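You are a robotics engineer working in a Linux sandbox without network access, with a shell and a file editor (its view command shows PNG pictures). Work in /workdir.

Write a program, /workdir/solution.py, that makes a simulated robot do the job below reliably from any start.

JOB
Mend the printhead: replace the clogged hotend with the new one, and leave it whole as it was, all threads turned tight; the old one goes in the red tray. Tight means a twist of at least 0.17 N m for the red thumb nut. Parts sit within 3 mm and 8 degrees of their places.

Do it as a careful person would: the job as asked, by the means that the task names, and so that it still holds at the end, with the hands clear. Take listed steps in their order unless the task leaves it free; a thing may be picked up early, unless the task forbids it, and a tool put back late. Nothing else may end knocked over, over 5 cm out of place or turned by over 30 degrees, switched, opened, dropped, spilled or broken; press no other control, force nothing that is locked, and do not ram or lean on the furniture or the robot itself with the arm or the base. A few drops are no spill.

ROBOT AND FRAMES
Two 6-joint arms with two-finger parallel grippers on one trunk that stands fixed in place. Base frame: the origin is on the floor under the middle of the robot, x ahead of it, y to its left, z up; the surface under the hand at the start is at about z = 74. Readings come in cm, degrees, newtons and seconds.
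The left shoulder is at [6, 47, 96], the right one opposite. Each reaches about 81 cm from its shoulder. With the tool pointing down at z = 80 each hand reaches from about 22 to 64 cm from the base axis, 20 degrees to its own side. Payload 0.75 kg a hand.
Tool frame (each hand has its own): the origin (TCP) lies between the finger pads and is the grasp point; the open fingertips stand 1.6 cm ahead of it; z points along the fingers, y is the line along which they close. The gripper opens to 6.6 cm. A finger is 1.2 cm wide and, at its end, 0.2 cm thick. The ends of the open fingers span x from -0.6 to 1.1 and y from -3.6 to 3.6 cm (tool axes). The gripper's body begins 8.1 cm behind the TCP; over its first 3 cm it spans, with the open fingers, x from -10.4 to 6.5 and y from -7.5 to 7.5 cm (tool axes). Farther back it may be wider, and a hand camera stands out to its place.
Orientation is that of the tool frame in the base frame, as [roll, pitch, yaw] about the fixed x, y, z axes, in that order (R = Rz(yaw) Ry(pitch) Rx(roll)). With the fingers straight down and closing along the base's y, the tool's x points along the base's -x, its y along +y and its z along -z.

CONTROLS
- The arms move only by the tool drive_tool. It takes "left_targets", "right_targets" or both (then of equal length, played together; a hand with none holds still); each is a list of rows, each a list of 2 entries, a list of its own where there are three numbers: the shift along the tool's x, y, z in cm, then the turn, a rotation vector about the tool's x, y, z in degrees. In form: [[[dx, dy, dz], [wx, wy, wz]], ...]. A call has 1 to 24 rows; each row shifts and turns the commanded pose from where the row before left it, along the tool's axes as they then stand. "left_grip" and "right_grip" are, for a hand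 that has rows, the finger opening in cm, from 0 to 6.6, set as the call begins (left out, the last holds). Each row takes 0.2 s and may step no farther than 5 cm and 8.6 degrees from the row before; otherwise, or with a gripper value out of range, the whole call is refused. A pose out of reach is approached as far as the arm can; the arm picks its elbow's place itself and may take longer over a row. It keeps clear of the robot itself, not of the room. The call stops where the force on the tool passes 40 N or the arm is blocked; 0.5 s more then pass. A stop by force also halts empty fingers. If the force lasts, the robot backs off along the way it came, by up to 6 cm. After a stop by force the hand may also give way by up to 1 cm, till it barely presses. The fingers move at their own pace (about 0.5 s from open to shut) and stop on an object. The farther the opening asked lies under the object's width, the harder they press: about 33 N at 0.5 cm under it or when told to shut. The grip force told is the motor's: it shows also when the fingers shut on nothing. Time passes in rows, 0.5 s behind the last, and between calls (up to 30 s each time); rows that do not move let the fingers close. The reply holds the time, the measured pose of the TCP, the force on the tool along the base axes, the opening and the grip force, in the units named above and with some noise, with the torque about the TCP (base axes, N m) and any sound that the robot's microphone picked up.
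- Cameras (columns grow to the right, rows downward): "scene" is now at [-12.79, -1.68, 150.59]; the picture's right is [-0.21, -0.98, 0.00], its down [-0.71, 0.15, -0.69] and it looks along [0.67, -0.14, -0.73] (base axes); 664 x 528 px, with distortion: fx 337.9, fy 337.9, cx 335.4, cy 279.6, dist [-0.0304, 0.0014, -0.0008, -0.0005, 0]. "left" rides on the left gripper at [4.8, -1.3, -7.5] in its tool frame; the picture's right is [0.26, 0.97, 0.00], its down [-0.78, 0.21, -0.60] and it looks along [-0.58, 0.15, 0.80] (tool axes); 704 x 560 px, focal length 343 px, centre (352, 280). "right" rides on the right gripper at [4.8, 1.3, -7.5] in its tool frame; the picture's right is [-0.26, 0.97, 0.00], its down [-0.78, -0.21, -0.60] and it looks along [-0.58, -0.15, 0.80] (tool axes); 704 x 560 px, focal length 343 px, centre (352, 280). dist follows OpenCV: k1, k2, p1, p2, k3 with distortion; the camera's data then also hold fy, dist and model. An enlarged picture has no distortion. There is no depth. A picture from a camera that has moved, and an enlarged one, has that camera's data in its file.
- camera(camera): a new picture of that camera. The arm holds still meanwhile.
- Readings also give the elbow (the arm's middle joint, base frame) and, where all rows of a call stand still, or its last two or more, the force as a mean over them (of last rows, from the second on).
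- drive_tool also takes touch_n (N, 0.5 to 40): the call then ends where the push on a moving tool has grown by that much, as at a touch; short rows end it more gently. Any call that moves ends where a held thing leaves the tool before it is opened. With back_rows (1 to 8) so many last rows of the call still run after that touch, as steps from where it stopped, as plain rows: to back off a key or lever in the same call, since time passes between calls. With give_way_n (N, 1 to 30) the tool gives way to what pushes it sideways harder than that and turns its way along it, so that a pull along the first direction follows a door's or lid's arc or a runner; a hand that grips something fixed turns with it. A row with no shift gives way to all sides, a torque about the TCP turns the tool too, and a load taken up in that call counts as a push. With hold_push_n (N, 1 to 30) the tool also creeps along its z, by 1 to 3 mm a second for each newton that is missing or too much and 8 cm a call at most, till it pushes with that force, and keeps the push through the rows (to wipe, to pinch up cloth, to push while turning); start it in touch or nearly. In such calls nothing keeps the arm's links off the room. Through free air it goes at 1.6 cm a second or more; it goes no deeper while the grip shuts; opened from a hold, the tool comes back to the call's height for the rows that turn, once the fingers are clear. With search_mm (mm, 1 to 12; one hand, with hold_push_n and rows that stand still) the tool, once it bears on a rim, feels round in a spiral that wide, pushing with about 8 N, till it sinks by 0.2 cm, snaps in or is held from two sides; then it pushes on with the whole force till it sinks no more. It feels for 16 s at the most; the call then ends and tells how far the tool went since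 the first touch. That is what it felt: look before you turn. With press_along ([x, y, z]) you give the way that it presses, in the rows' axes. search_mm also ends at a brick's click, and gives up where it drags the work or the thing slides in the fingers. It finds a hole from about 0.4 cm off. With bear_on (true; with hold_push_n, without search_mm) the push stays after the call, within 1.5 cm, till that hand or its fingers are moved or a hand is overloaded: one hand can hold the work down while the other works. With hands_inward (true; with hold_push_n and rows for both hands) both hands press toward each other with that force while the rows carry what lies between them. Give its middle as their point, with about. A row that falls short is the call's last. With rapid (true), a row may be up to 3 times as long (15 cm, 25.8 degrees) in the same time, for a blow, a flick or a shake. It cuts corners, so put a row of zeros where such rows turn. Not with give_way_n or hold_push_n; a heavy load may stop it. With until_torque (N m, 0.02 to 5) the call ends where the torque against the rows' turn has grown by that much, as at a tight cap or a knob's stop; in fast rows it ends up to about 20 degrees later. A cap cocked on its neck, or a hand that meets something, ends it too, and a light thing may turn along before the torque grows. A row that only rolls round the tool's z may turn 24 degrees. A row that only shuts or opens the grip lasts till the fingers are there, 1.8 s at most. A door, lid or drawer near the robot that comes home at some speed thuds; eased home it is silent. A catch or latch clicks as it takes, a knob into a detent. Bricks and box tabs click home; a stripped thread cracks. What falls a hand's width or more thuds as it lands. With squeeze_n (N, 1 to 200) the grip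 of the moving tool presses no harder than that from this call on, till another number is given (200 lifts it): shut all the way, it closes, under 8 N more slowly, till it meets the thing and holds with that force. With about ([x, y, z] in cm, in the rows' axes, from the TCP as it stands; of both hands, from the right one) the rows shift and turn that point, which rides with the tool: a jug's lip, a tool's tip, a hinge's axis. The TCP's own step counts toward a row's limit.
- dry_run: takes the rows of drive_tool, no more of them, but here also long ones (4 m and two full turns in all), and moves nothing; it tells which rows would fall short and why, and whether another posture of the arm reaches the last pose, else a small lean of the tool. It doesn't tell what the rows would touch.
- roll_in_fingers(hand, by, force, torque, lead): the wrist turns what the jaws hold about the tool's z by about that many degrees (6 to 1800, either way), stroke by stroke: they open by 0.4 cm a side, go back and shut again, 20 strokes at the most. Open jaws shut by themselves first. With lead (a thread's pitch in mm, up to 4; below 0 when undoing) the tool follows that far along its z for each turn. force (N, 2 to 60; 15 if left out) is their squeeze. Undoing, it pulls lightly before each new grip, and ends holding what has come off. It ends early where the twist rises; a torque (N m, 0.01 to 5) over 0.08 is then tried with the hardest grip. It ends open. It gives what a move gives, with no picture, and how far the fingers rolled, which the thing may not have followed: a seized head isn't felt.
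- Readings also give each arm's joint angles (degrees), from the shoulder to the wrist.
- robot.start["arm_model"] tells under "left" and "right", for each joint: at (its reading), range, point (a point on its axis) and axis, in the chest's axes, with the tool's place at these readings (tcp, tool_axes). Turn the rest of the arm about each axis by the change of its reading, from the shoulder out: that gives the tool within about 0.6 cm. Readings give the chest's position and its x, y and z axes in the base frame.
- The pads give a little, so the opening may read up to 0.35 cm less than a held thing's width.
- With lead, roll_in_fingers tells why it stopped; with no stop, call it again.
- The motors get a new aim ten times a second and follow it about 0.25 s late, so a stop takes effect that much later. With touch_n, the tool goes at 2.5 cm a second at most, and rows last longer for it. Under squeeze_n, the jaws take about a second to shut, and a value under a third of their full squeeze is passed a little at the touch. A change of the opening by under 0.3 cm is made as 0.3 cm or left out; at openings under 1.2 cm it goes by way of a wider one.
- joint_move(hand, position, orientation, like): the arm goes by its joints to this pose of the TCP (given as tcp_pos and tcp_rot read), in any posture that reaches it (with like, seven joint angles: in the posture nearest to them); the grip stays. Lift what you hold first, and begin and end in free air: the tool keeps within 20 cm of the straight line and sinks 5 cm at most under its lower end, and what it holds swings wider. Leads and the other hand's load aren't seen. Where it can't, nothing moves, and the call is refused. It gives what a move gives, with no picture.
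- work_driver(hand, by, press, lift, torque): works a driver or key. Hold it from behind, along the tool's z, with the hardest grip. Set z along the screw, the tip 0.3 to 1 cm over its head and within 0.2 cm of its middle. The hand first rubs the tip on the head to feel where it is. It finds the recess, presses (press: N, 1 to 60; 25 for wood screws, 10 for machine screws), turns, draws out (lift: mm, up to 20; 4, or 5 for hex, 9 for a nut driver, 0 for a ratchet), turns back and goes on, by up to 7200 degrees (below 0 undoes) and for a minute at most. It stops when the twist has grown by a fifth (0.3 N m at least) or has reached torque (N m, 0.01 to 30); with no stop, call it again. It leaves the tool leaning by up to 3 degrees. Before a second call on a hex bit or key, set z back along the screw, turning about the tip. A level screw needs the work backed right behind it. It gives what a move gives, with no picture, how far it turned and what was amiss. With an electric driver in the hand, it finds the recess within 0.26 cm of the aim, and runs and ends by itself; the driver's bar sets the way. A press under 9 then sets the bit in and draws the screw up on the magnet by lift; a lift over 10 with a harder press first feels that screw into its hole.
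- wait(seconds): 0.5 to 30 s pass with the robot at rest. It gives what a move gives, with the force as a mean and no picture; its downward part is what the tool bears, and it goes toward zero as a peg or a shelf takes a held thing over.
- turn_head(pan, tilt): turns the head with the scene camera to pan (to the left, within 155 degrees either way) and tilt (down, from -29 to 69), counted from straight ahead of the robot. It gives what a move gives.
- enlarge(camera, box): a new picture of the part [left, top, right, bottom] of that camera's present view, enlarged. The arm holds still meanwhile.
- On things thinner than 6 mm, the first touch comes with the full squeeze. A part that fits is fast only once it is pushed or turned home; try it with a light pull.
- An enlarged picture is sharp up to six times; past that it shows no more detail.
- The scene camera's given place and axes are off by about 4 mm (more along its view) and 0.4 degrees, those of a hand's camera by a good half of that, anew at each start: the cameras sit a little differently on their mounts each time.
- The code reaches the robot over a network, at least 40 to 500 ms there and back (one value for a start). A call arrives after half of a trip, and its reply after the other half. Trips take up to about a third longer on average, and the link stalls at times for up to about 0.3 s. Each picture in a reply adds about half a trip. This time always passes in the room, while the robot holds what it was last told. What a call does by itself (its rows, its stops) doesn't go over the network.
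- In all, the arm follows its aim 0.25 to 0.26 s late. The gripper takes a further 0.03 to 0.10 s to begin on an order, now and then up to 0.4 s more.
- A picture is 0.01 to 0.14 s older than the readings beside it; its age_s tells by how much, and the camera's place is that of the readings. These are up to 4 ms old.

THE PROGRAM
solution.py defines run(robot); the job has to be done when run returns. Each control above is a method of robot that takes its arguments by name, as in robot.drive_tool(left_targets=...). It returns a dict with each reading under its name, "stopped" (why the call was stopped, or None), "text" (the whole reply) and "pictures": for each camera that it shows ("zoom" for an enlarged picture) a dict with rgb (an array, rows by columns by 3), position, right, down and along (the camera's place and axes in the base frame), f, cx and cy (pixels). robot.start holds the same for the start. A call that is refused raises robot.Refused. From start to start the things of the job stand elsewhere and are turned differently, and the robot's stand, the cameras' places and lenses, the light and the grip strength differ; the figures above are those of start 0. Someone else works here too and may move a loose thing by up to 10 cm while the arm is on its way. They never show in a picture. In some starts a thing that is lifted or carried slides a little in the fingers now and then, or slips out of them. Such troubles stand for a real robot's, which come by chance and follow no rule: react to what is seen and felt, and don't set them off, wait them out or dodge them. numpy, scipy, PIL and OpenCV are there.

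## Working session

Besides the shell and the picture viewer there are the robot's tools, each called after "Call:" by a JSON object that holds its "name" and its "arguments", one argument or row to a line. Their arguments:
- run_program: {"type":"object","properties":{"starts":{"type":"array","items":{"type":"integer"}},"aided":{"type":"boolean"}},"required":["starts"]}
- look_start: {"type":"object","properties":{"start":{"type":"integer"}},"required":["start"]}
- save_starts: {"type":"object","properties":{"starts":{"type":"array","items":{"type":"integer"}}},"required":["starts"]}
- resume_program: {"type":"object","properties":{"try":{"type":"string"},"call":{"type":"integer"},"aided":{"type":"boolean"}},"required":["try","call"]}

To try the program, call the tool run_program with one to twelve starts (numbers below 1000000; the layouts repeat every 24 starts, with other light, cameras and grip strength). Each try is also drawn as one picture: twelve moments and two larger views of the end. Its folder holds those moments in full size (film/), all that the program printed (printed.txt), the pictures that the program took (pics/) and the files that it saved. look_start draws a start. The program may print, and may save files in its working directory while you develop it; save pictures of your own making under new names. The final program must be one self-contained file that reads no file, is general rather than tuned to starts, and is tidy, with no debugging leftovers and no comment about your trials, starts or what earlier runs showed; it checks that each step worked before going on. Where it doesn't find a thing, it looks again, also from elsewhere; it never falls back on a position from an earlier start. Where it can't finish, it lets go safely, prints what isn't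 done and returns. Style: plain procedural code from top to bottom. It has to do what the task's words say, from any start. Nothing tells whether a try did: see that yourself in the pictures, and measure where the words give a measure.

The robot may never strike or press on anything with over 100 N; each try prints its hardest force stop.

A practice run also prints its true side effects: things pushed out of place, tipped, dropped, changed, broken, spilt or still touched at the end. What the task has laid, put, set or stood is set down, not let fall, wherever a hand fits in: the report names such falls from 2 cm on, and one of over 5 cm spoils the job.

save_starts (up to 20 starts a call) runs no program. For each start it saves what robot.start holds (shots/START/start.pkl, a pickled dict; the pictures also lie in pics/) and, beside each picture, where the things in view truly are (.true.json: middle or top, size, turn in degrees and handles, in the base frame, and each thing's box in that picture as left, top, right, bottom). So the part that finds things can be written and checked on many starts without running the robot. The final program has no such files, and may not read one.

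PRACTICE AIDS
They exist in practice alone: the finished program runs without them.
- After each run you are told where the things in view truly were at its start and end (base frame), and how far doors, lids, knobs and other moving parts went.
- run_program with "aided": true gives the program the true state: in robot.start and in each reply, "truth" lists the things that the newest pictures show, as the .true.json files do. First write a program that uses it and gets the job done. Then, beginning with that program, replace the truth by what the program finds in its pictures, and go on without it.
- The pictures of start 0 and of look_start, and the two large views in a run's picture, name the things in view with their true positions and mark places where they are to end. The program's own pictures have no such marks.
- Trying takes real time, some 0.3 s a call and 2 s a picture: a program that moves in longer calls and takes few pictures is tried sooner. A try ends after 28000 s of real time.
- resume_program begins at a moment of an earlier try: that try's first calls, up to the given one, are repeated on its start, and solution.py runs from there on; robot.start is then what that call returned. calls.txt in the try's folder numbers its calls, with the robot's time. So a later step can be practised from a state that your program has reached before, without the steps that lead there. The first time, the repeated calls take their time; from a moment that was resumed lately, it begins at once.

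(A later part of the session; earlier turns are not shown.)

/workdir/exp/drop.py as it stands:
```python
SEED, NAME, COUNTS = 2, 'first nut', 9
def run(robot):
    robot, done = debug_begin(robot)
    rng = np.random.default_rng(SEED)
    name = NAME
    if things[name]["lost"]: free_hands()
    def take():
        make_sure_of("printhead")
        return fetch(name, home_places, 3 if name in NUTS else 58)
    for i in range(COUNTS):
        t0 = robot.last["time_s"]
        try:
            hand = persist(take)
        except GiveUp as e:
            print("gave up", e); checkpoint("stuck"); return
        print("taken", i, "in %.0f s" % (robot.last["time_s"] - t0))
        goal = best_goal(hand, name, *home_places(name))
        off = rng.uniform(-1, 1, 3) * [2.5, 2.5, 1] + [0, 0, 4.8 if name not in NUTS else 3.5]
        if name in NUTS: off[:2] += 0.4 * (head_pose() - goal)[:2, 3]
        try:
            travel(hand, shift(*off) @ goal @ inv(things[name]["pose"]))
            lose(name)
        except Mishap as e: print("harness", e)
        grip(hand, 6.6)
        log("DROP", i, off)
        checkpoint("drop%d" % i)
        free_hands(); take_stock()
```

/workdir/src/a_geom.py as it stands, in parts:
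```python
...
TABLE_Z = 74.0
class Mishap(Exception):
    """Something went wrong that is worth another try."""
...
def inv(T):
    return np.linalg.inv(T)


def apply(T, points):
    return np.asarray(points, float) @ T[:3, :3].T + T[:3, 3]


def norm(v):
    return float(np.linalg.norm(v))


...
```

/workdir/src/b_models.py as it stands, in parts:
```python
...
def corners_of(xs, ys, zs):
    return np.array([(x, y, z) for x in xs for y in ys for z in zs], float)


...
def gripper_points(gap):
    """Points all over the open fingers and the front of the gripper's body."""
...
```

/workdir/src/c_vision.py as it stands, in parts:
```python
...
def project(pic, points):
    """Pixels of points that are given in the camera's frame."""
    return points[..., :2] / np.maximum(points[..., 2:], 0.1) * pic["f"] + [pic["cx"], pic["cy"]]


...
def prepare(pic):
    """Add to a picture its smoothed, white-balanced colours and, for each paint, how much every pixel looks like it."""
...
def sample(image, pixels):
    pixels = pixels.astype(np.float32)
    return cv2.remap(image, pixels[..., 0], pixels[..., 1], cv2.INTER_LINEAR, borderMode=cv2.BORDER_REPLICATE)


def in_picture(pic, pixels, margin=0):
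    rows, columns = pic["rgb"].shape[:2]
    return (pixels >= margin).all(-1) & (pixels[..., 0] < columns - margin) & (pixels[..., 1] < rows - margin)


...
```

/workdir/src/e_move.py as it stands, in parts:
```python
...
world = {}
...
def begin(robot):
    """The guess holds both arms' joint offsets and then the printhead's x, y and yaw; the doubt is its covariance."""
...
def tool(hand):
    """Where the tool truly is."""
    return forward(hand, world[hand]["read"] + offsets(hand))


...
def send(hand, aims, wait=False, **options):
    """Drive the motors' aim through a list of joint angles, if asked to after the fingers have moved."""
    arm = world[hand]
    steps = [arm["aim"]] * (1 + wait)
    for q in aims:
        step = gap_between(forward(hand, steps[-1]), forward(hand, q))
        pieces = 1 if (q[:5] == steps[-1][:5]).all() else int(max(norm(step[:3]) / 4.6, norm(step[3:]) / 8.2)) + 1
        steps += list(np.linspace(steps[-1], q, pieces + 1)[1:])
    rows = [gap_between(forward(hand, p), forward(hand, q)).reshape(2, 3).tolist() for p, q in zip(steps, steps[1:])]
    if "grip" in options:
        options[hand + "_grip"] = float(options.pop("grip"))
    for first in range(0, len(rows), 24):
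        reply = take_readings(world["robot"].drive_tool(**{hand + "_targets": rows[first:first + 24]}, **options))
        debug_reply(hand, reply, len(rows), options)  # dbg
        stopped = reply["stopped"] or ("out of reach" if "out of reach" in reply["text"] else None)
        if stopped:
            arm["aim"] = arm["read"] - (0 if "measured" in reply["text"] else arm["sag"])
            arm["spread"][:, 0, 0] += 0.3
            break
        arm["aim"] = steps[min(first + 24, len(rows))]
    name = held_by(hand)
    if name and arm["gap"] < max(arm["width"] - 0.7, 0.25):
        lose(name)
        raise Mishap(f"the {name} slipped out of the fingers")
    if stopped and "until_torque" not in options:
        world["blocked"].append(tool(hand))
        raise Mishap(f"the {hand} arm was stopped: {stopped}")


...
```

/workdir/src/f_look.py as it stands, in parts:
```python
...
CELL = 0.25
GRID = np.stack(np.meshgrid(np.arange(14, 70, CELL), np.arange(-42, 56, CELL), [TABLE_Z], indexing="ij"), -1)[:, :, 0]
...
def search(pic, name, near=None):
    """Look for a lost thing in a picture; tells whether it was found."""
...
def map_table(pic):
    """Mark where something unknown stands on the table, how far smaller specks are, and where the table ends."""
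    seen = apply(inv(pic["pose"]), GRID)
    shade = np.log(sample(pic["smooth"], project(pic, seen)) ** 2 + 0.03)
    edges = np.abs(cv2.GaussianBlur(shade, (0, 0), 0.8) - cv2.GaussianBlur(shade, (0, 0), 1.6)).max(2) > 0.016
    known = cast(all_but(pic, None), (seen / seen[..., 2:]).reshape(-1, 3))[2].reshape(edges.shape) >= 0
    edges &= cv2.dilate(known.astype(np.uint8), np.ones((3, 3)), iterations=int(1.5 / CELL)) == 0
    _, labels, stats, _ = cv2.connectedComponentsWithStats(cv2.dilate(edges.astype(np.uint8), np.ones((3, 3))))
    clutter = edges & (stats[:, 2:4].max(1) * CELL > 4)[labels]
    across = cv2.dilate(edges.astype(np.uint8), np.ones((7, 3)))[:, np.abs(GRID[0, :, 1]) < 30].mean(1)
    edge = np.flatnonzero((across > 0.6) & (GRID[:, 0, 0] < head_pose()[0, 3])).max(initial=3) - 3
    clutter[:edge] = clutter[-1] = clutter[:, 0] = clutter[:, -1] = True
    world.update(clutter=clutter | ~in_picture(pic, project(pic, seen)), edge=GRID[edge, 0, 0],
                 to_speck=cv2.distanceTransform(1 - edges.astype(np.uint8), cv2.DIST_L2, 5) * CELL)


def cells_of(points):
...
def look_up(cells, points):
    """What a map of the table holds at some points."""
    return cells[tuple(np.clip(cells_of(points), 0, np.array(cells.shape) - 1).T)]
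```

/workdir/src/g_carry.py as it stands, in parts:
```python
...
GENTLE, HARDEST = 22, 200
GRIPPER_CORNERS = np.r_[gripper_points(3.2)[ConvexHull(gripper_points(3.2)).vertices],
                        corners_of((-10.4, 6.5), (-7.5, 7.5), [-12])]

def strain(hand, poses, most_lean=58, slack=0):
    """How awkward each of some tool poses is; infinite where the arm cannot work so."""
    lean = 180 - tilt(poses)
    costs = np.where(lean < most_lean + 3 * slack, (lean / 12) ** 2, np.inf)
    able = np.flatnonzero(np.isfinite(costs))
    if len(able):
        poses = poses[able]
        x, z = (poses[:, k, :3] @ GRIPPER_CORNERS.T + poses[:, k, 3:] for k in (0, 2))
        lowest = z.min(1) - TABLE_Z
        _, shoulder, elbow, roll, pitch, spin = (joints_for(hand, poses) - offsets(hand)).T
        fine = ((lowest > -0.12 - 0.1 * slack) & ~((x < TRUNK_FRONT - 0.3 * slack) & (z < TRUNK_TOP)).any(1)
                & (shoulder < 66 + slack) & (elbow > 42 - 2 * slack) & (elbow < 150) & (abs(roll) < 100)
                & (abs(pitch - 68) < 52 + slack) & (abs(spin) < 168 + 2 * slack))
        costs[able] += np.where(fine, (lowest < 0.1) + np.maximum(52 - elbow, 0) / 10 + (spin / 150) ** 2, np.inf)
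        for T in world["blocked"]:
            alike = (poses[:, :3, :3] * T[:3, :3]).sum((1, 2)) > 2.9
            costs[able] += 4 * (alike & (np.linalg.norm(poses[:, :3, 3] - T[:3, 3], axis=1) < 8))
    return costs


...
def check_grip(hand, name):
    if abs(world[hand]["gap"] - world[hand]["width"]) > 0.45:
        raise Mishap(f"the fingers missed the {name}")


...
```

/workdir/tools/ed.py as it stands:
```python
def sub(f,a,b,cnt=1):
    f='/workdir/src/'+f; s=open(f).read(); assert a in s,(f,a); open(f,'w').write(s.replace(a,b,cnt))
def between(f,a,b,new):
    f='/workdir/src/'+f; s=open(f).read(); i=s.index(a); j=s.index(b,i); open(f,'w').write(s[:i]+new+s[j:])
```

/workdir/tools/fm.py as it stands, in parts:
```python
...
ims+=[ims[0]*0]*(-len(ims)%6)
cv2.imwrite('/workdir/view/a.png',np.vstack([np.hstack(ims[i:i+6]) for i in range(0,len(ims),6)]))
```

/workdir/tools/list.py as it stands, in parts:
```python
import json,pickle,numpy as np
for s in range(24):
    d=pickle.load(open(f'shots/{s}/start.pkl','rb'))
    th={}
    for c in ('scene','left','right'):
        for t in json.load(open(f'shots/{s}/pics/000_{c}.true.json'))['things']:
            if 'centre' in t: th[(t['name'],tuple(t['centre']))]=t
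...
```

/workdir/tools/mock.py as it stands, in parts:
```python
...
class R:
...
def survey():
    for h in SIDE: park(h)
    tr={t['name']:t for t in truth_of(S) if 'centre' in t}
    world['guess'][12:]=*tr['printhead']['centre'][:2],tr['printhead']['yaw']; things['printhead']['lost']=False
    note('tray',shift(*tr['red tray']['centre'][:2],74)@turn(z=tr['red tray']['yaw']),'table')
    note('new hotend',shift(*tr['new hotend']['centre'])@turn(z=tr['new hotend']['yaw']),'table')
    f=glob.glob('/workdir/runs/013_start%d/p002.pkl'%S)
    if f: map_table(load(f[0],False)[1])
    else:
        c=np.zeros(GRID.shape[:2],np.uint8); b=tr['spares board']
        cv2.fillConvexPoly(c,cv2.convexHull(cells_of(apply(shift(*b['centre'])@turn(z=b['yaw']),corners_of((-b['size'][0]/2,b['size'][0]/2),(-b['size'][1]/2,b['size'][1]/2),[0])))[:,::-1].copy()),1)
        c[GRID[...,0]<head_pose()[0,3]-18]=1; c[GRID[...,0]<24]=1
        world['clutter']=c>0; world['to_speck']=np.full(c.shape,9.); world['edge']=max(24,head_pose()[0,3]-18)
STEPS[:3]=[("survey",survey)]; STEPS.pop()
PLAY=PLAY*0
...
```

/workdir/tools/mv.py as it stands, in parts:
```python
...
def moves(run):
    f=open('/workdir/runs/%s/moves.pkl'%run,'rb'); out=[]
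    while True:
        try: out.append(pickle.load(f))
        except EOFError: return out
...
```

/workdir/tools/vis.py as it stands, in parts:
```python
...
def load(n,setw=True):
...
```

```bash
cd /workdir && cat src/z_debug.py; grep -n '# dbg$' src/*.py | cut -c1-220; cat tools/lg.sh tools/sum.sh tools/build.sh
```

```text
import pickle, base64, zlib, time, traceback
np.set_printoptions(precision=2, suppress=True, linewidth=220)
COUNT = [0]
LOG = []
def log(*a):
    if not LOG: LOG.append(open("log.txt", "a"))
    r = world.get("robot")
    print("%4d %6.1f" % (getattr(r, "n", 0), getattr(r, "last", {}).get("time_s", 0)), *[("%.2f" % v if isinstance(v, (float, np.floating)) else v) for v in a], file=LOG[0], flush=True)
def plain_world():
    w = {k: v for k, v in world.items() if k != "robot"}
    for h in SIDE:
        w[h] = dict(w[h], lens={k: (v.shape if k == "rgb" else v) for k, v in w[h]["lens"].items() if k in ("rgb", "f", "cx", "cy")})
    return w
def set_world(w, t):
    world.update(w); things.clear(); things.update(t)
    for h in SIDE:
        if isinstance(world[h]["lens"]["rgb"], tuple): world[h]["lens"]["rgb"] = np.zeros(world[h]["lens"]["rgb"], np.uint8)
def debug_picture(pic):
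    COUNT[0] += 1
    keep = {k: v for k, v in pic.items() if k not in ("smooth", "paint", "pose", "dist", "rgb")}
    keep["png"] = cv2.imencode(".jpg", pic["rgb"], [cv2.IMWRITE_JPEG_QUALITY, 97, cv2.IMWRITE_JPEG_SAMPLING_FACTOR, cv2.IMWRITE_JPEG_SAMPLING_FACTOR_444])[1]
    w = plain_world(); w.pop("clutter", None)
    pickle.dump({"pic": keep, "world": w, "things": things, "truth": world["robot"].last.get("truth")}, open("p%03d.pkl" % COUNT[0], "wb"))
    log("[p%03d]" % COUNT[0])
def debug_reply(hand, r, n, options):
    extra = ' | '.join(l for l in r['text'].split('\n') if l and not l.startswith(('left_', 'right_', 'chest', 'head pan', 'time_s', 'left joints', 'right joints')))
    log(" ", hand[0], n, options or "", "pos", tool(hand)[:3, 3], "spin %.0f" % world[hand]["read"][5], "F", r[hand + "_contact_force"], "Tz", r[hand + "_torque"][2], "gap", r[hand + "_finger_gap"], "%.0fN" % r[hand + "_grip_force"], r["stopped"] or "", extra[:300])
def debug_move(hand, target, way, miss, distance, free):
    a = world[hand]
    log("     off", gap_between(target, tool(hand)), "" if free else "pressing", "play", a["play"], "sag", a["sag"])
    pickle.dump((hand, way, miss, distance, free, a["play"].copy(), a["sag"].copy(), a["read"].copy()), open("moves.pkl", "ab"))
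def debug_measure(pic, name, expected, T, share):
    P = seen_from(pic) @ T
    log("   measure", name, things[name]["on"], share, "innov", gap_between(expected, T), ("home", gap_between(head_pose() @ HOMES[name], P).round(2).tolist()) if name in HOMES and norm(gap_between(head_pose() @ HOMES[name], P)[:3]) < 6 else P[:3, 3])
class Counted:
    def __init__(self, robot, n=0):
        self.robot, self.n, self.start, self.Refused, self.last = robot, n, robot.start, robot.Refused, robot.start
    def __getattr__(self, name):
        def call(**k):
            self.n += 1
            r = getattr(self.robot, name)(**k)
            self.last = dict(self.last, **r)
            return r
        return call
DONE = [0]
def checkpoint(name, done=None):
    if done: DONE[0] = done
    pickle.dump((world["robot"].n, COUNT[0], dict(plain_world(), done=DONE[0]), things), open("ck_%s.pkl" % name.replace(" ", "_"), "wb"))
    log("== checkpoint", name, "cpu %.0f" % time.process_time(), STEPS[done - 1][0] if done else "")
def debug_begin(robot):
    if "SAVED" not in globals(): return Counted(robot), 0
    restore(robot); DONE[0] = world["done"]
    return world["robot"], DONE[0]
def debug_skip(done):
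    if "SAVED" in globals() and done == 0: debug_begin(world["robot"].robot)
    return done < DONE[0]
def restore(robot):
    n, COUNT[0], w, t = pickle.loads(zlib.decompress(base64.b64decode(SAVED)))
    set_world(dict(w, robot=Counted(robot, n)), t)

src/e_move.py:107:        debug_reply(hand, reply, len(rows), options)  # dbg
src/e_move.py:167:    debug_move(hand, target, way, arm["read"] - path[-1], distance, free)  # dbg
src/f_look.py:28:    debug_picture(pic)  # dbg
src/f_look.py:40:    debug_picture(pic)  # dbg
src/f_look.py:72:    log("mount", hand, gap_between(inv(MOUNT[hand]), T), share)  # dbg
src/f_look.py:99:            log("head jumped", miss)  # dbg
src/f_look.py:186:    debug_measure(pic, name, expected, T, share)  # dbg
src/f_look.py:274:    log("  guess", name, (camera @ T)[:3, 3], heading((camera @ T)[:3, 0]), tilt(camera @ T), overlap, share)  # dbg
src/f_look.py:378:            log("moved", name, last, place[:2, 3])  # dbg
src/g_carry.py:86:            log("hold", name, hand, width, _, "lean", 180 - tilt(here @ pose), 180 - tilt(goals[j] @ pose), goals[j][:3, 3], "tilt", tilt(here), tilt(goals[j]))  # dbg
src/g_carry.py:208:    log("set down at", (tool(hand) - target)[:3, 3])  # dbg
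src/g_carry.py:241:            log("push", hand, _, push, inv(head_pose())[:3, :3] @ push, 180 - tilt(T))  # dbg
src/g_carry.py:328:    checkpoint("over " + name)  # dbg
src/h_drag.py:35:    log("drag", hand, hold["width"], "lean", 180 - tilt(hold["pose"]), "by", (goal - start)[:3, 3], "clear", clearance(start), clearance(goal), cost)  # dbg
src/i_nuts.py:55:    log("clear of stud", height, share)  # dbg
src/i_nuts.py:66:        log("pull", risen)  # dbg
src/i_nuts.py:94:    checkpoint("off " + name)  # dbg
src/i_nuts.py:116:        log("in hand", offset(), 180 - tilt(things[name]["pose"]))  # dbg
src/i_nuts.py:117:        checkpoint("over " + name)  # dbg
src/i_nuts.py:119:        log("bears at", miss_of(name))  # dbg
src/i_nuts.py:139:            log("twists", np.array(twists[-4:]))  # dbg
src/i_nuts.py:155:        log("height", height)  # dbg
src/j_job.py:20:        log("head camera", error[:2, 3])  # dbg
src/j_job.py:61:            log("MISHAP", mishap, traceback.format_exc())  # dbg
src/j_job.py:75:    robot = debug_begin(robot)[0]  # dbg
src/j_job.py:78:        if debug_skip(done): continue  # dbg
src/j_job.py:82:            log("GIVEUP", traceback.format_exc())  # dbg
src/j_job.py:85:        checkpoint("step%d" % (done + 1), done + 1)  # dbg
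#!/bin/bash
# lg.sh RUN FROM TO
awk -v a=$2 -v b=$3 '$1>=a && $1<=b' /workdir/runs/$1/log.txt | grep -E "^ *[0-9]+ +[0-9.]+ " | grep -v -E "^ +[0-9]+ +[0-9.]+ +(off|guess)" | sed -e 's/  */ /g' | cut -c1-${4:-170}
#!/bin/bash
# only the unusual: sum.sh RUNGLOB...
for d in $(cd /workdir/runs; ls -d $@); do echo "== $d: $(grep -E '== checkpoint step' /workdir/runs/$d/log.txt | awk '{printf "%s ",$1}')"
grep -h -E "^ *[0-9]+ +[0-9.]+ (MISHAP|GIVEUP|twists)" /workdir/runs/$d/log.txt | sed -e 's/  */ /g' -e 's/Traceback.*//' | cut -c1-120; done
#!/bin/bash
# build.sh EXPFILE|- [RUN CHECKPOINT]
cd /workdir; E=$1; [ "$E" = - ] && E=/dev/null; cat src/[a-z]_*.py $E > solution.py
if [ -n "$2" ]; then python3 -c "
import base64,zlib,pickle,glob
f=glob.glob('runs/$2*/ck_$3.pkl')[0]; b=open(f,'rb').read(); print(f,'call',pickle.loads(b)[0])
open('solution.py','a').write('\nSAVED=%r\n'%base64.b64encode(zlib.compress(b)))"; fi
python3 -m py_compile solution.py; python3 -m pyflakes solution.py 2>/dev/null | head
```

```bash
cd /workdir && n=$(grep -n "hold first nut" runs/036_start69/log.txt | head -1 | cut -d: -f1); sed -n "$n,+42p" runs/036_start69/log.txt | cut -c1-210
```

```text
 318  481.4 hold first nut left 2.25 0.01 lean 0.00 0.00 [46.18 13.79 80.55] tilt 0.00 0.00
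 319  482.7   l 1  pos [43.11 10.73 84.19] spin 51 F [4.3, -5.2, -3.1] Tz 0.01 gap 4.45 0N  
 319  482.7      off [-0.03 -0.07 -0.09  0.06 -0.12 -0.01]  play [0.1  0.88 0.43 0.14 0.26 0.22] sag [-0.1   0.94 -0.31 -0.02  0.33 -0.1 ]
 320  485.3   l 10 {'left_grip': 6.6} pos [34.02 15.29 84.38] spin -10 F [6.2, -6.1, -2.1] Tz -0.01 gap 6.60 0N  
 320  485.3      off [-0.17  0.09 -0.29 -0.35 -0.51 -0.13]  play [0.1  0.88 0.41 0.14 0.26 0.23] sag [-0.1   0.92 -0.37 -0.04  0.35 -0.05]
 321  486.2   l 1 {'left_grip': 6.6} pos [33.75 15.43 82.86] spin -11 F [-0.1, -0.8, 2.7] Tz -0.05 gap 6.60 0N  
 321  486.2      off [ 0.09 -0.07  0.16  0.12  0.09 -0.01]  play [0.1  0.87 0.41 0.14 0.26 0.23] sag [-0.07  0.64 -0.47 -0.31  0.23  0.24]
 322  486.2 [p073]
 322  486.2    measure first nut table 0.98 innov [ 0.03  0.19  0.01  0.   -0.    0.  ] [33.88 15.58 75.2 ]
 323  487.8   l 1 {'left_grip': 3.25} pos [33.81 15.66 79.68] spin -11 F [-0.7, 2.0, 2.8] Tz 0.01 gap 3.26 0N  
 323  487.8      off [ 0.1  -0.02  0.33 -0.05  0.46  0.15]  play [0.1  0.86 0.41 0.14 0.26 0.23] sag [-0.06  0.69 -0.34 -0.24  0.12  0.22]
 324  487.8 [p074]
 324  487.8    measure first nut table 1.00 innov [ 0.03 -0.05 -0.04  0.    0.    0.  ] [33.92 15.53 75.15]
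 325  488.9   l 1  pos [33.89 15.59 79.25] spin -10 F [0.1, -0.1, 2.4] Tz 0.02 gap 3.26 0N  
 325  488.9      off [ 0.06  0.   -0.08 -0.15  0.26 -0.15]  play [0.11 0.82 0.41 0.13 0.26 0.23] sag [-0.01  0.94 -0.37 -0.36  0.12  0.22]
 326  490.6   l 5  pos [33.93 15.52 77.18] spin -10 F [0.5, -0.3, 2.9] Tz 0.03 gap 3.26 0N  
 326  490.6      off [-0.02  0.01 -0.21 -0.17  0.16 -0.15]  play [0.11 0.83 0.41 0.15 0.26 0.23] sag [ 0.02  0.91 -0.4  -0.48  0.3   0.22]
 327  491.4   l 1  pos [33.91 15.51 77.12] spin -10 F [2.0, -3.4, -2.6] Tz -0.04 gap 3.26 0N  
 328  492.7   l 1 {'squeeze_n': 22, 'left_grip': 0.0} pos [33.95 15.51 77.12] spin -10 F [3.0, -3.5, -0.9] Tz -0.07 gap 2.24 20N  
 329  493.9   l 3  pos [34.02 15.41 78.18] spin -10 F [0.2, 0.5, -4.6] Tz 0.01 gap 2.24 20N  
 329  493.9      off [-0.11  0.01 -0.06  0.04 -0.15 -0.01] pressing play [0.11 0.83 0.41 0.16 0.26 0.24] sag [ 0.08  0.81 -0.5  -0.64  0.57  0.53]
 330  495.6   l 5  pos [34.07 15.35 80.56] spin -10 F [1.9, -2.1, -4.6] Tz 0.02 gap 2.24 20N  
 330  495.6      off [-0.19  0.03 -0.23 -0.05 -0.64 -0.06]  play [0.11 0.83 0.41 0.16 0.26 0.24] sag [ 0.08  0.81 -0.5  -0.64  0.57  0.53]
 331  495.6 [p075]
 331  495.6    measure first nut left 0.89 innov [ 0.06 -0.02 -0.14 -0.   -0.   -0.  ] [34.15 15.3  78.46]
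 332  497.3   l 4  pos [34.1  15.35 85.31] spin -10 F [0.7, 0.3, -4.0] Tz 0.08 gap 2.24 19N  
 332  497.3      off [ 0.04  0.01  0.05 -0.09  0.15 -0.13]  play [0.11 0.78 0.41 0.16 0.3  0.24] sag [ 0.08  0.66 -0.49 -0.58  0.4   0.53]
 333  499.2   l 6  pos [46.1  13.87 85.25] spin -11 F [-7.5, 5.9, 0.0] Tz -0.02 gap 2.24 19N  
 333  499.2      off [ 0.11 -0.01  0.32  0.49  0.44 -0.09]  play [0.11 0.78 0.41 0.16 0.3  0.24] sag [ 0.08  0.69 -0.49 -0.58  0.44  0.53]
 334  501.4   l 8  pos [46.21 13.7  85.31] spin 163 F [-0.6, 1.7, 0.6] Tz 0.00 gap 2.24 20N  
 335  501.4 [p076]
 335  501.4    measure printhead printhead 0.95 innov [0.04 0.15 0.01 0.31 0.03 0.08] [44.93 10.67 74.01]
 335  501.4    measure first nut left 0.89 innov [-0.03  0.02 -0.02  0.    0.   -0.  ] ('home', [0.1, -0.08, 2.62, -0.25, -0.64, -86.39])
 336  503.2   l 3  pos [46.32 13.61 84.11] spin 163 F [0.8, -0.6, 2.4] Tz -0.02 gap 2.24 20N  
 336  503.2      off [ 0.2  -0.01 -0.13  0.02  0.12  0.03]  play [0.11 0.77 0.41 0.16 0.3  0.24] sag [-0.08  1.02 -0.55 -0.2   0.63  0.34]
 337  504.0   l 1  pos [46.18 13.69 83.74] spin 163 F [7.5, -6.4, -3.3] Tz 0.00 gap 2.24 20N  
 337  504.0      off [0.06 0.06 0.24 0.06 0.11 0.06]  play [0.1  0.76 0.49 0.16 0.33 0.24] sag [-0.05  1.13 -0.92 -0.19  0.81  0.34]
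 338  504.9   l 1  pos [46.22 13.8  84.03] spin 163 F [1.0, -0.9, -4.3] Tz 0.00 gap 2.24 20N  
 338  504.9      off [-0.01 -0.02 -0.05  0.17 -0.16 -0.27]  play [0.11 0.79 0.48 0.16 0.3  0.24] sag [-0.01  1.21 -0.85 -0.19  0.62  0.34]
 339  504.9 [p077]
 339  504.9    measure printhead printhead 0.90 innov [-0.01 -0.01  0.03  0.04  0.17 -0.13] [44.81 10.68 74.03]
 339  504.9    measure first nut left 0.96 innov [-0.03  0.01  0.03  0.   -0.   -0.  ] ('home', [-0.04, 0.01, 1.36, 0.09, 0.36, -86.45])
 339  504.9 in hand [ 0.07 -0.02  0.28] 0.28
```

```bash
cd /workdir && cat > tools/nutoff.py <<'E'
import re,glob,sys,numpy as np
np.set_printoptions(precision=2,suppress=True,linewidth=200)
def vec(s,key): return np.array(re.search(re.escape(key)+r' \[([^\]]*)\]',s).group(1).split(),float)
rows=[]
for d in sorted(sum((glob.glob('runs/'+g) for g in sys.argv[1:]),[])):
    L=open(d+'/log.txt').read().split('\n')
    for i,l in enumerate(L):
        if re.search(r'hold (first|second) nut',l):
            try:
                j=next(k for k in range(i,i+60) if "'squeeze_n': 22" in L[k])
                m=max(k for k in range(i,j) if 'measure' in L[k])
                offs=[vec(L[k],'off') for k in range(m,j) if ' off [' in L[k]]
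                ps=[vec(L[k],'pos') for k in range(m,j+1) if ' pos [' in L[k]]
                inn=vec(next(L[k] for k in range(j,j+12) if 'measure' in L[k]),'innov')
                h=vec(next(L[k] for k in range(j,j+45) if 'in hand' in L[k]),'in hand')
            except StopIteration: print(d,'n/a'); continue
            z=float(L[m].split()[-1].strip(']') or L[m].split()[-2]) if '(' not in L[m] else np.nan
            rows.append(np.r_[len(offs),offs[-1][:3],np.linalg.norm((ps[-1]-ps[-3])[:2]),np.linalg.norm(inn[:2]),h,z])
            print(d[5:],rows[-1])
rows=np.array(rows); print(np.nanmean(rows,0),np.nanstd(rows,0))
E
python3 tools/nutoff.py '034*' '036*'; python3 /tmp/q2.py 038_start86 right 345 349 354 371 378 382
```

```text
034_start45 [ 5.    0.08  0.07  0.14  0.01  0.13 -0.22  0.04  0.12 75.18]
034_start45 [ 2.   -0.02 -0.07  0.02  0.02  0.08  0.11 -0.03  0.11 75.12]
034_start48 [ 2.    0.02 -0.02 -0.03  0.22  0.1  -0.17 -0.02  0.05 75.36]
034_start48 [ 2.   -0.01 -0.01  0.06  0.11  0.16 -0.12 -0.02  0.14 75.82]
034_start49 [ 3.    0.1   0.05  0.13  0.11  0.17 -0.1   0.    0.26 75.12]
runs/034_start49 n/a
034_start49 [ 3.   -0.05 -0.07  0.06  0.09  0.14  0.07  0.01  0.14 75.16]
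034_start50 [ 2.    0.01  0.03  0.06  0.12  0.09  0.05  0.01  0.22 75.24]
034_start50 [ 2.   -0.06  0.06  0.08  0.04  0.13  0.11 -0.01  0.27 75.2 ]
runs/034_start51 n/a
034_start51 [ 3.   -0.02 -0.06  0.05  0.07  0.11  0.12 -0.02  0.04 75.18]
034_start51 [ 3.   -0.04 -0.    0.09  0.24  0.24  0.24 -0.03 -0.01 75.27]
034_start53 [ 4.   -0.1   0.07  0.    0.04  0.08  0.12 -0.02  0.09 75.92]
034_start53 [ 4.    0.11  0.01  0.13  0.11  0.09  0.03 -0.03 -0.1  75.91]
034_start54 [ 3.    0.1   0.07  0.03  0.06  0.08 -0.04  0.06  0.17 76.05]
runs/034_start54 n/a
034_start54 [ 2.   -0.04  0.03 -0.15  0.03  0.19 -0.06  0.06  0.43 75.33]
034_start55 [ 3.   -0.02  0.05 -0.02  0.06  0.16 -0.08 -0.02  0.36 75.25]
034_start55 [ 2.   -0.04  0.07  0.03  0.07  0.19  0.12 -0.03  0.04 75.19]
034_start56 [ 2.    0.04 -0.   -0.    0.02  0.06 -0.12  0.02  0.14 75.16]
034_start56 [ 2.   -0.    0.01  0.04  0.02  0.04  0.09  0.03 -0.1  75.13]
034_start57 [ 2.    0.01  0.08  0.18  0.05  0.16 -0.12  0.01  0.05 75.19]
034_start57 [ 2.    0.04 -0.03  0.03  0.04  0.12 -0.08 -0.01  0.1  75.78]
034_start58 [ 5.   -0.    0.03 -0.05  0.01  0.1  -0.03  0.01  0.21 75.3 ]
034_start58 [ 2.    0.09  0.04  0.05  0.07  0.16 -0.06 -0.03 -0.04 75.19]
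runs/034_start59 n/a
034_start59 [ 3.   -0.    0.11  0.23  0.13  0.29 -0.04 -0.   -0.   75.23]
034_start59 [ 4.    0.06  0.08 -0.02  0.17  0.14  0.15 -0.05  0.19 74.94]
036_start60 [ 3.   -0.06 -0.04  0.04  0.06  0.12  0.07 -0.    0.15 75.82]
036_start60 [ 2.    0.04 -0.05 -0.07  0.08  0.09 -0.1  -0.03  0.23 75.74]
036_start61 [ 3.   -0.09  0.02 -0.01  0.01  0.14  0.07 -0.01  0.12 75.31]
036_start61 [ 3.    0.01  0.06  0.07  0.01  0.09 -0.06 -0.    0.09 75.29]
runs/036_start62 n/a
036_start62 [ 5.   -0.13 -0.04  0.05  0.08  0.08  0.11 -0.01  0.07 75.18]
runs/036_start63 n/a
036_start63 [ 2.   -0.08  0.08  0.03  0.04  0.09  0.04  0.01  0.14 75.25]
036_start63 [ 3.   -0.    0.09 -0.05  0.12  0.14  0.01  0.01  0.22 75.33]
036_start64 [ 4.   -0.   -0.02 -0.01  0.12  0.12  0.13 -0.01  0.17 75.32]
036_start64 [ 3.   -0.05  0.01  0.02  0.14  0.07 -0.03  0.01 -0.1  75.3 ]
036_start65 [ 3.   -0.06 -0.06  0.05  0.05  0.14 -0.02 -0.01  0.21 75.91]
036_start65 [ 2.   -0.03  0.08 -0.02  0.07  0.19 -0.07  0.03  0.   75.18]
036_start66 [ 3.   -0.03 -0.   -0.04  0.12  0.12  0.14 -0.01  0.27 75.22]
036_start66 [ 2.    0.07 -0.01  0.12  0.14  0.12  0.03 -0.02  0.31 75.07]
036_start67 [ 2.    0.02  0.01  0.06  0.04  0.06 -0.01  0.01  0.16 75.96]
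036_start67 [ 2.    0.03  0.05 -0.04  0.02  0.1   0.02 -0.02 -0.05 75.16]
036_start68 [ 3.   -0.01  0.02 -0.04  0.    0.17  0.   -0.02  0.22 75.87]
runs/036_start68 n/a
036_start68 [ 2.   -0.04  0.05 -0.12  0.05  0.13  0.02 -0.01  0.26 75.19]
036_start69 [ 2.   -0.02  0.01 -0.21  0.02  0.06  0.07 -0.02  0.28 75.15]
036_start69 [ 4.    0.1   0.01  0.16  0.1   0.08  0.01 -0.03  0.   75.14]
runs/036_start70 n/a
036_start70 [ 2.   -0.03 -0.08 -0.19  0.01  0.17  0.02  0.01  0.27 75.15]
runs/036_start70 n/a
036_start70 [ 3.   -0.06 -0.02 -0.06  0.03  0.08  0.   -0.    0.16 75.16]
036_start71 [ 2.   -0.04  0.    0.09  0.04  0.07  0.14 -0.03  0.04 75.98]
036_start71 [ 2.   -0.09 -0.01 -0.02  0.09  0.06 -0.02  0.01  0.15 75.31]
[ 2.74 -0.01  0.02  0.02  0.07  0.12  0.01 -0.    0.13 75.37] [0.89 0.06 0.05 0.09 0.05 0.05 0.09 0.02 0.12 0.3 ]
mount 3 0.9950248756218906 [ 0.16  0.2   0.25 -0.01  0.04  0.01]
345 read lean 1.2 | share 0.82 tilt 179.4 [0.   0.01] off [-0.29 -0.02  0.08] | share 0.82 tilt 180.0 [0. 0.] off [-0.29 -0.01  0.09] 
349 read lean 1.3 | share 0.82 tilt 178.0 [-0.03  0.  ] off [-0.21 -0.    0.2 ] | share 0.84 tilt 180.0 [-0.  0.] off [-0.26  0.    0.2 ] 
354 read lean 1.1 | share 0.96 tilt 179.8 [0. 0.] off [-0.24  0.01  0.15] | share 0.95 tilt 180.0 [-0. -0.] off [-0.24  0.02  0.17] 
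371 read lean 1.2 | share 0.06 tilt 179.8 [0. 0.] off [0.21 0.1  0.07] | share 0.25 tilt 180.0 [-0.  0.] off [0.49 0.29 0.14] 
378 read lean 1.2 | share 0.82 tilt 178.7 [-0.01  0.02] off [-0.21 -0.04  0.12] | share 0.83 tilt 180.0 [0. 0.] off [-0.26 -0.    0.16] 
382 read lean 1.7 | share 0.88 tilt 177.8 [-0.04  0.  ] off [-0.09  0.02  0.2 ] | share 0.91 tilt 180.0 [-0. -0.] off [-0.15  0.01  0.21] 
```

```bash
cd /workdir && cat > /tmp/q3.py <<'E'
import re,glob,sys,pickle,json,numpy as np
np.set_printoptions(precision=2,suppress=True,linewidth=200)
rows=[];who=[]
for d in sorted(glob.glob('runs/034*')+glob.glob('runs/036*')):
    L=[l for l in open(d+'/log.txt') if ' off [' in l]
    f=open(d+'/moves.pkl','rb'); prev=0
    for l in L:
        m=pickle.load(f); o=np.array(re.search(r'off \[([^\]]*)\]',l).group(1).split(),float)
        if m[4]: rows.append((m[3],np.linalg.norm(o[:3]),o[2],prev)); who.append((d[5:],l.split()[0]))
        prev=np.linalg.norm(o[:3])
rows=np.array(rows)
for a,b in ((0,.5),(.5,1),(1,1.5),(1.5,2.5),(2.5,4),(4,8),(8,20),(20,200)):
    k=(rows[:,0]>=a)&(rows[:,0]<b); print(a,b,k.sum(),np.percentile(rows[k,1],[50,90,99,99.8,100]))
for r,w in zip(rows,who):
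    if r[1]>0.65+0.12*r[0]: print(w,r)
seen=set()
for f in glob.glob('shots/*/**/*.true.json',recursive=True):
    for x in json.load(open(f)):
        if x['name'] not in ('printhead','new hotend','fan cover','red thumb nut','clogged hotend','red tray','spares board'):
            s=(x['name'],str(x.get('size')),str(x.get('centre')) if 'leaf' not in x['name'] else '')
            if s not in seen: seen.add(s); print(f.split('/')[1],s)
E
python3 /tmp/q3.py | cut -c1-160 | head -70
```

```text
0 0.5 688 [0.16 0.32 0.5  0.64 0.7 ]
0.5 1 405 [0.14 0.3  0.49 0.54 0.6 ]
1 1.5 214 [0.16 0.37 0.57 0.98 1.12]
1.5 2.5 1810 [0.13 0.29 0.52 0.68 0.88]
2.5 4 616 [0.18 0.4  0.62 0.93 1.21]
4 8 282 [0.19 0.39 0.69 0.76 0.79]
8 20 322 [0.29 0.51 0.67 0.93 1.31]
20 200 541 [0.47 1.07 1.66 1.92 1.93]
('034_start53', '10') [1.29 1.12 1.02 1.3 ]
('034_start56', '33') [0.37 0.7  0.45 0.36]
('036_start60', '206') [ 1.6   0.88 -0.8   0.6 ]
('036_start64', '190') [2.83 1.21 1.06 0.63]Traceback (most recent call last):
  File "/tmp/q3.py", line 19, in <module>
    if x['name'] not in ('printhead','new hotend','fan cover','red thumb nut','clogged hotend','red tray','spares board'):
       ~^^^^^^^^
TypeError: string indices must be integers, not 'str'
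```

```bash
cd /workdir && python3 - <<'E'
import glob,json
seen=set()
for f in sorted(glob.glob('shots/*/**/*.true.json',recursive=True)):
    t=json.load(open(f))
    for x in t.get('things',[]):
        if x['name'] not in ('printhead','new hotend','fan cover','red thumb nut','clogged hotend','red tray','spares board'):
            s=(x['name'],str(x.get('size')),str(x.get('centre')) if 'shirt' not in x['name'] else '')
            if s not in seen: seen.add(s); print(f.split('/')[1],s)
E
tools/lg.sh 034_start53 7 11; tools/lg.sh 036_start64 187 193; cat tools/mock3.py; cat tools/drop.sh exp/drop.tpl
```

```text
13 ('printhead leaflet', '[42.0, 19.3, 26.5]', '[71.3, -9.6, 87.3]')
17 ('printhead leaflet', '[42.0, 19.3, 26.5]', '[80.3, 8.9, 87.3]')
18 ('printhead leaflet', '[42.0, 19.3, 26.5]', '[70.8, 2.3, 87.3]')
2 ('printhead leaflet', '[42.0, 19.3, 26.5]', '[70.6, 0.1, 87.3]')
20 ('printhead leaflet', '[42.0, 19.3, 26.5]', '[76.8, 16.7, 87.3]')
21 ('printhead leaflet', '[42.0, 19.3, 26.5]', '[72.6, 9.5, 87.3]')
3 ('printhead leaflet', '[42.0, 19.3, 26.5]', '[73.0, 14.7, 87.3]')
6 ('printhead leaflet', '[42.0, 19.3, 26.5]', '[70.6, 3.8, 87.3]')
 7 7.1 [p002]
 8 12.8 r 19 {'right_grip': 6.6} pos [42.72 4.68 84.07] spin 3 F [-6.7, -9.3, 0.8] Tz -0.03 gap 6.60 0N 
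 9 12.8 [p003]
 9 12.8 measure printhead printhead 1.00 innov [ 0.14 -0.04 0.16 0.42 -0.53 -0.2 ] [50.31 9.9 73.96]
 10 14.6 r 1 pos [42.86 4.7 84.1 ] spin 3 F [2.6, 5.1, -4.2] Tz -0.07 gap 6.60 0N 
 11 17.1 r 9 {'right_grip': 6.6} pos [48.31 1.51 85.97] spin -52 F [-9.5, -11.9, 0.5] Tz 0.01 gap 6.60 0N 
 187 372.9 r 1 pos [40.21 6.8 78.47] spin -145 F [-2.8, -3.9, 1.8] Tz -0.03 gap 3.09 0N 
 188 374.2 r 1 {'squeeze_n': 200, 'right_grip': 0.0} pos [40.2 6.81 78.47] spin -145 F [-2.5, -3.9, 0.0] Tz -0.04 gap 2.02 33N 
 189 375.7 r 3 pos [40.16 6.79 78.85] spin -145 F [2.5, 4.6, -2.6] Tz 0.01 gap 2.02 33N 
 190 377.8 r 6 pos [40.05 6.66 80.48] spin -145 F [3.7, 6.4, -3.7] Tz 0.00 gap 2.02 32N 
 191 377.8 [p044]
 191 377.8 measure old hotend right 0.85 innov [ 0.04 0.01 -0.01 0.47 -1.07 0.49] ('home', [0.17, -0.13, 2.02, 0.52, -1.47, 0.73])
 192 380.0 r 3 pos [40. 6.59 83.51] spin -145 F [0.0, 1.3, -4.7] Tz 0.07 gap 2.02 33N 
 193 383.3 r 12 pos [ 51.44 -17.85 83.8 ] spin -82 F [8.4, 6.8, -4.3] Tz -0.04 gap 2.02 33N 
# mock3.py NAME N [rest index]: relays needed by fetch for parts lying anyhow, with measuring noise
import sys
A=sys.argv[1:]; src=open('/workdir/tools/mock.py').read(); exec(src[:src.index('for S in [int')])
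rng=np.random.default_rng(1); name=A[0]; _see=see
def see(hand,*names):
    _see(hand,*names)
    if name in names and things[name]['on']=='table':
        T=place_of(name); up=T[2,:3]; r=max(KINDS[name]['rests'],key=lambda R:R[2,:3]@up if name not in NUTS else -abs(tilt(R)-tilt(T)))
        want=r[2,:3] if name not in NUTS else np.r_[up[:2]/(norm(up[:2])+1e-9)*norm(r[2,:2]),r[2,2]]
        R=moved_to(T,0)@turn(*Rotation.align_vectors([up],[want])[0].as_rotvec(degrees=True))
        note(name,resting(name,R,*T[:2,3])@shift(*rng.normal(0,0.05,3))@turn(*rng.normal(0,1.2,3)),'table')
def find(n): things[n]['lost']=False
for i in range(int(A[1])):
    S=int(rng.integers(24)); r=R(); begin(r); survey(); bring_in_reach()
    for n in list(HOMES):
        if n!=name and (n in NUTS or n=='old hotend' or (n=='cover' and name not in NUTS)): lose(n)
    k=int(A[2]) if len(A)>2 else int(rng.integers(len(KINDS[name]['rests'])))
    while True:
        p=head_pose()[:2,3]+rng.uniform(-20,20,2)
        if look_up(room(name),p)>KINDS[name]['size']+0.5 and min(norm(p-s[:2]) for s in SHOULDER.values())<62: break
    note(name,resting(name,turn(z=rng.uniform(0,360))@KINDS[name]['rests'][k],*p),'table'); see('left',name); HOLDS.clear(); t0=time.time()
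    try: fetch(name,home_places,3 if name in NUTS else 58); res='ok'
    except Mishap as e: res=str(e)
    print(S,p.round(),'rest',k,res,'cpu %.0f'%(time.time()-t0),*[h[4:] for h in HOLDS],flush=True)
#!/bin/bash
# drop.sh SEED NAME COUNT RUN CK
cd /workdir; (echo "SEED, NAME, COUNTS = $1, '$2', $3"; cat exp/drop.tpl) > exp/drop.py; tools/build.sh exp/drop.py $4 $5
def run(robot):
    robot, done = debug_begin(robot)
    rng = np.random.default_rng(SEED)
    name = NAME
    if things[name]["lost"]: free_hands()
    def take():
        make_sure_of("printhead")
        return fetch(name, home_places, 3 if name in NUTS else 58)
    for i in range(COUNTS):
        t0 = robot.last["time_s"]
        try:
            hand = persist(take)
        except GiveUp as e:
            print("gave up", e); checkpoint("stuck"); return
        print("taken", i, "in %.0f s" % (robot.last["time_s"] - t0))
        goal = best_goal(hand, name, *home_places(name))
        off = rng.uniform(-1, 1, 3) * [2.5, 2.5, 1] + [0, 0, 4.8 if name not in NUTS else 3.5]
        if name in NUTS: off[:2] += 0.4 * (head_pose() - goal)[:2, 3]
        try:
            travel(hand, shift(*off) @ goal @ inv(things[name]["pose"]))
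            lose(name)
        except Mishap as e: print("harness", e)
        grip(hand, 6.6)
        log("DROP", i, off)
        checkpoint("drop%d" % i)
        free_hands(); take_stock()
```

```bash
cd /workdir && cat > /tmp/q4.py <<'E'
import re,glob,sys,numpy as np
np.set_printoptions(precision=2,suppress=True,linewidth=200)
def vec(s,key): return np.array(re.search(re.escape(key)+r' \[([^\]]*)\]',s).group(1).split(),float)
rows=[]
for d in sorted(glob.glob('runs/03[0-6]*')):
    try: L=open(d+'/log.txt').read().split('\n')
    except Exception: continue
    for j,l in enumerate(L):
        if "'squeeze_n'" in l and re.search(r' [lr] 1 ',l) and ' pos ' in L[j-1] and ' off [' in L[j-2]:
            o=vec(L[j-2],'off'); ob=max(np.linalg.norm(o[:2]),abs(o[2])*.4,np.linalg.norm(o[3:])*.07)
            m=max(k for k in range(j) if 'measure' in L[k]); e=vec(L[j-1],'pos')-vec(L[j-3],'pos'); g=vec(L[j],'pos')-vec(L[j-1],'pos')
            rows.append((ob,np.linalg.norm(e[:2]),np.linalg.norm(g[:2])))
            if ob>0.2 or rows[-1][1]>0.17 or rows[-1][2]>0.2: print(d[5:],l.split()[0],L[m].split()[3:6],o,'ease',e,'grip',g,l.split('gap')[1])
rows=np.array(rows); print(len(rows),np.percentile(rows,[50,90,99],axis=0))
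E
python3 /tmp/q4.py
```

```text
031_start32 527 ['new', 'hotend', 'table'] [-0.01 -0.07  0.53 -0.   -0.33 -0.08] ease [ 0.07  0.05 -0.08] grip [-0.14  0.04 -0.07]  2.03 33N  
032_start32 548 ['cover', 'table', '0.77'] [-0.13 -0.22 -0.79 -0.59  0.55  0.29] ease [-0.01  0.    0.02] grip [0.   0.   0.01]  3.43 19N  
032_start32 596 ['cover', 'table', '0.75'] [-0.03  0.09 -0.02  0.05  0.15  0.02] ease [0.16 0.06 0.29] grip [ 0.03  0.01 -0.01]  3.43 20N  
034_start45 252 ['cover', 'table', '0.96'] [-0.07 -0.   -0.02 -0.13  0.01  0.17] ease [-0.1  -0.18 -0.05] grip [0. 0. 0.]  3.44 19N  
034_start49 210 ['old', 'hotend', 'table'] [-0.02 -0.06  0.08  0.2   0.05 -0.12] ease [-0.11 -0.14  0.04] grip [0.01 0.03 0.  ]  2.05 33N  
034_start54 37 ['printhead', 'printhead', '0.94'] [ 0.01 -0.13  0.15  0.39 -0.06  0.35] ease [ 0.2  -0.18  0.21] grip [ 0.07 -0.1   0.21]  0.00 11N  
034_start56 181 ['old', 'hotend', 'printhead'] [-0.01 -0.03 -0.08 -0.25 -0.25  0.34] ease [-0.11 -0.16 -0.32] grip [-0.03  0.04  0.  ]  2.07 33N  
034_start59 175 ['old', 'hotend', 'printhead'] [ 0.2  -0.16 -0.19  0.09  0.24 -0.02] ease [-0.07  0.02 -0.08] grip [-0.02 -0.05 -0.12]  2.04 33N  
036_start65 186 ['old', 'hotend', 'printhead'] [ 0.09 -0.07  0.15  0.29  0.31  0.13] ease [0.16 0.13 0.03] grip [-0.04 -0.01  0.13]  2.07 33N  
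036_start70 279 ['first', 'nut', 'table'] [0.21 0.03 0.15 0.09 0.18 0.47] ease [-0.09  0.   -0.04] grip [ 0.   -0.03 -0.01]  2.21 19N  
036_start70 502 ['printhead', 'printhead', '0.97'] [ 0.    0.09  0.01 -0.04  0.03 -0.08] ease [ 0.13 -0.17 -0.2 ] grip [0.01 0.02 0.01]  2.92 19N  
221 [[0.08 0.05 0.04]
 [0.11 0.11 0.11]
 [0.21 0.21 0.17]]
```

```bash
cd /workdir && cat tools/ed.py && cat > /tmp/e1.py <<'E'
exec(open('/workdir/tools/ed.py').read())
sub('g_carry.py','''        x, z = (poses[:, k, :3] @ GRIPPER_CORNERS.T + poses[:, k, 3:] for k in (0, 2))
''','''        x, y, z = (poses[:, k, :3] @ GRIPPER_CORNERS.T + poses[:, k, 3:] for k in range(3))
''')
sub('g_carry.py','''        for T in world["blocked"]:
''','''        crowded = look_up(world["crowded"], np.dstack([x[:, -4:], y[:, -4:]])).T
        costs[able] += (crowded * np.maximum(TABLE_Z + 14 - z[:, -4:], 0)).max(1)
        for T in world["blocked"]:
''')
sub('g_carry.py','''> 0.45:
        raise Mishap(f"the fingers missed''','''> 0.45:
        world["blocked"].append(tool(hand))
        raise Mishap(f"the fingers missed''')
sub('f_look.py','''    clutter[:edge] = clutter[-1] = clutter[:, 0] = clutter[:, -1] = True
    world.update(clutter=clutter | ~in_picture(pic, project(pic, seen)), edge=GRID[edge, 0, 0],
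''','''    clutter[:edge] = clutter[-1] = clutter[:, 0] = clutter[:, -1] = True
    on_table = clutter & (GRID[..., 0] > GRID[edge, 0, 0] + 4)
    world.update(clutter=clutter | ~in_picture(pic, project(pic, seen)), edge=GRID[edge, 0, 0],
                 crowded=cv2.dilate(on_table.astype(np.uint8), np.ones((3, 3)), iterations=int(2 / CELL)),
''')
sub('f_look.py','''"""Mark where something unknown stands on the table, how far smaller specks are, and where the table ends."""''','''"""Mark what unknown things cover and crowd on the table, how far smaller specks are, and where the table ends."""''')
E
python3 /tmp/e1.py; diff -r old/src_038 src
```

```text
def sub(f,a,b,cnt=1):
    f='/workdir/src/'+f; s=open(f).read(); assert a in s,(f,a); open(f,'w').write(s.replace(a,b,cnt))
def between(f,a,b,new):
    f='/workdir/src/'+f; s=open(f).read(); i=s.index(a); j=s.index(b,i); open(f,'w').write(s[:i]+new+s[j:])
diff -r old/src_038/f_look.py src/f_look.py
396c396
<     """Mark where something unknown stands on the table, how far smaller specks are, and where the table ends."""
---
>     """Mark what unknown things cover and crowd on the table, how far smaller specks are, and where the table ends."""
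406a407
>     on_table = clutter & (GRID[..., 0] > GRID[edge, 0, 0] + 4)
407a409
>                  crowded=cv2.dilate(on_table.astype(np.uint8), np.ones((3, 3)), iterations=int(2 / CELL)),
diff -r old/src_038/g_carry.py src/g_carry.py
17c17
<         x, z = (poses[:, k, :3] @ GRIPPER_CORNERS.T + poses[:, k, 3:] for k in (0, 2))
---
>         x, y, z = (poses[:, k, :3] @ GRIPPER_CORNERS.T + poses[:, k, 3:] for k in range(3))
23a24,25
>         crowded = look_up(world["crowded"], np.dstack([x[:, -4:], y[:, -4:]])).T
>         costs[able] += (crowded * np.maximum(TABLE_Z + 14 - z[:, -4:], 0)).max(1)
147a150
>         world["blocked"].append(tool(hand))
```

```bash
cd /workdir && cat > /tmp/e2.py <<'E'
exec(open('/workdir/tools/ed.py').read())
between('g_carry.py','GRIPPER_CORNERS = ','def strain','''BODY_CORNERS = corners_of((-10.4, 6.5), (-7.5, 7.5), [-12])
GRIPPER_CORNERS = np.r_[BODY_CORNERS, gripper_points(3.2)[ConvexHull(gripper_points(3.2)).vertices]]


''')
sub('g_carry.py','''        x, y, z = (poses[:, k, :3] @ GRIPPER_CORNERS.T + poses[:, k, 3:] for k in range(3))
''','''        x, z = (poses[:, k, :3] @ GRIPPER_CORNERS.T + poses[:, k, 3:] for k in (0, 2))
''')
between('g_carry.py','        crowded = look_up','        for T in world["blocked"]','''        body = np.stack([poses[:, :3, :3] @ corner + poses[:, :3, 3] for corner in BODY_CORNERS], axis=1)
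        costs[able] += (look_up(world["crowded"], body) * np.maximum(TABLE_Z + 14 - body.T[2], 0)).max(0)
''')
s=open('/workdir/tools/mock.py').read()
i=s.index("    f=glob.glob('/workdir/runs/013"); j=s.index("STEPS[:3]")
s=s[:i]+'''    import json
    for f in sorted(glob.glob('/workdir/runs/03[78]_start%d/pics/0*_zoom.json'%(72+S))):
        d=json.load(open(f))
        if d['position'][2]>130: break
    d['rgb']=cv2.imread(f[:-4]+'png')[...,::-1].copy(); pic=prepare(d); pic['hand']=None; map_table(pic); world['pic']=pic
'''+s[j:]
open('/workdir/tools/mock.py','w').write(s)
E
python3 /tmp/e2.py; cat > /tmp/m4.py <<'E'
import sys
src=open('/workdir/tools/mock.py').read(); exec(src[:src.index('for S in [int')])
ims=[]
for S in range(24):
    r=R(); begin(r); survey(); pic=world['pic']
    im=sample(pic['rgb'],project(pic,apply(inv(pic['pose']),GRID))).astype(float)
    im[world['crowded']>0]=im[world['crowded']>0]*0.6+[0,100,0]
    im=cv2.resize(im[::-1,::-1,::-1].astype(np.uint8),None,fx=.75,fy=.75); cv2.putText(im,str(S),(3,14),0,.5,(0,255,255)); ims.append(im)
cv2.imwrite('/workdir/view/a.png',np.vstack([np.hstack(ims[i:i+4]) for i in range(0,24,4)]))
E
python3 /tmp/m4.py
```

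```text
(no output)
```

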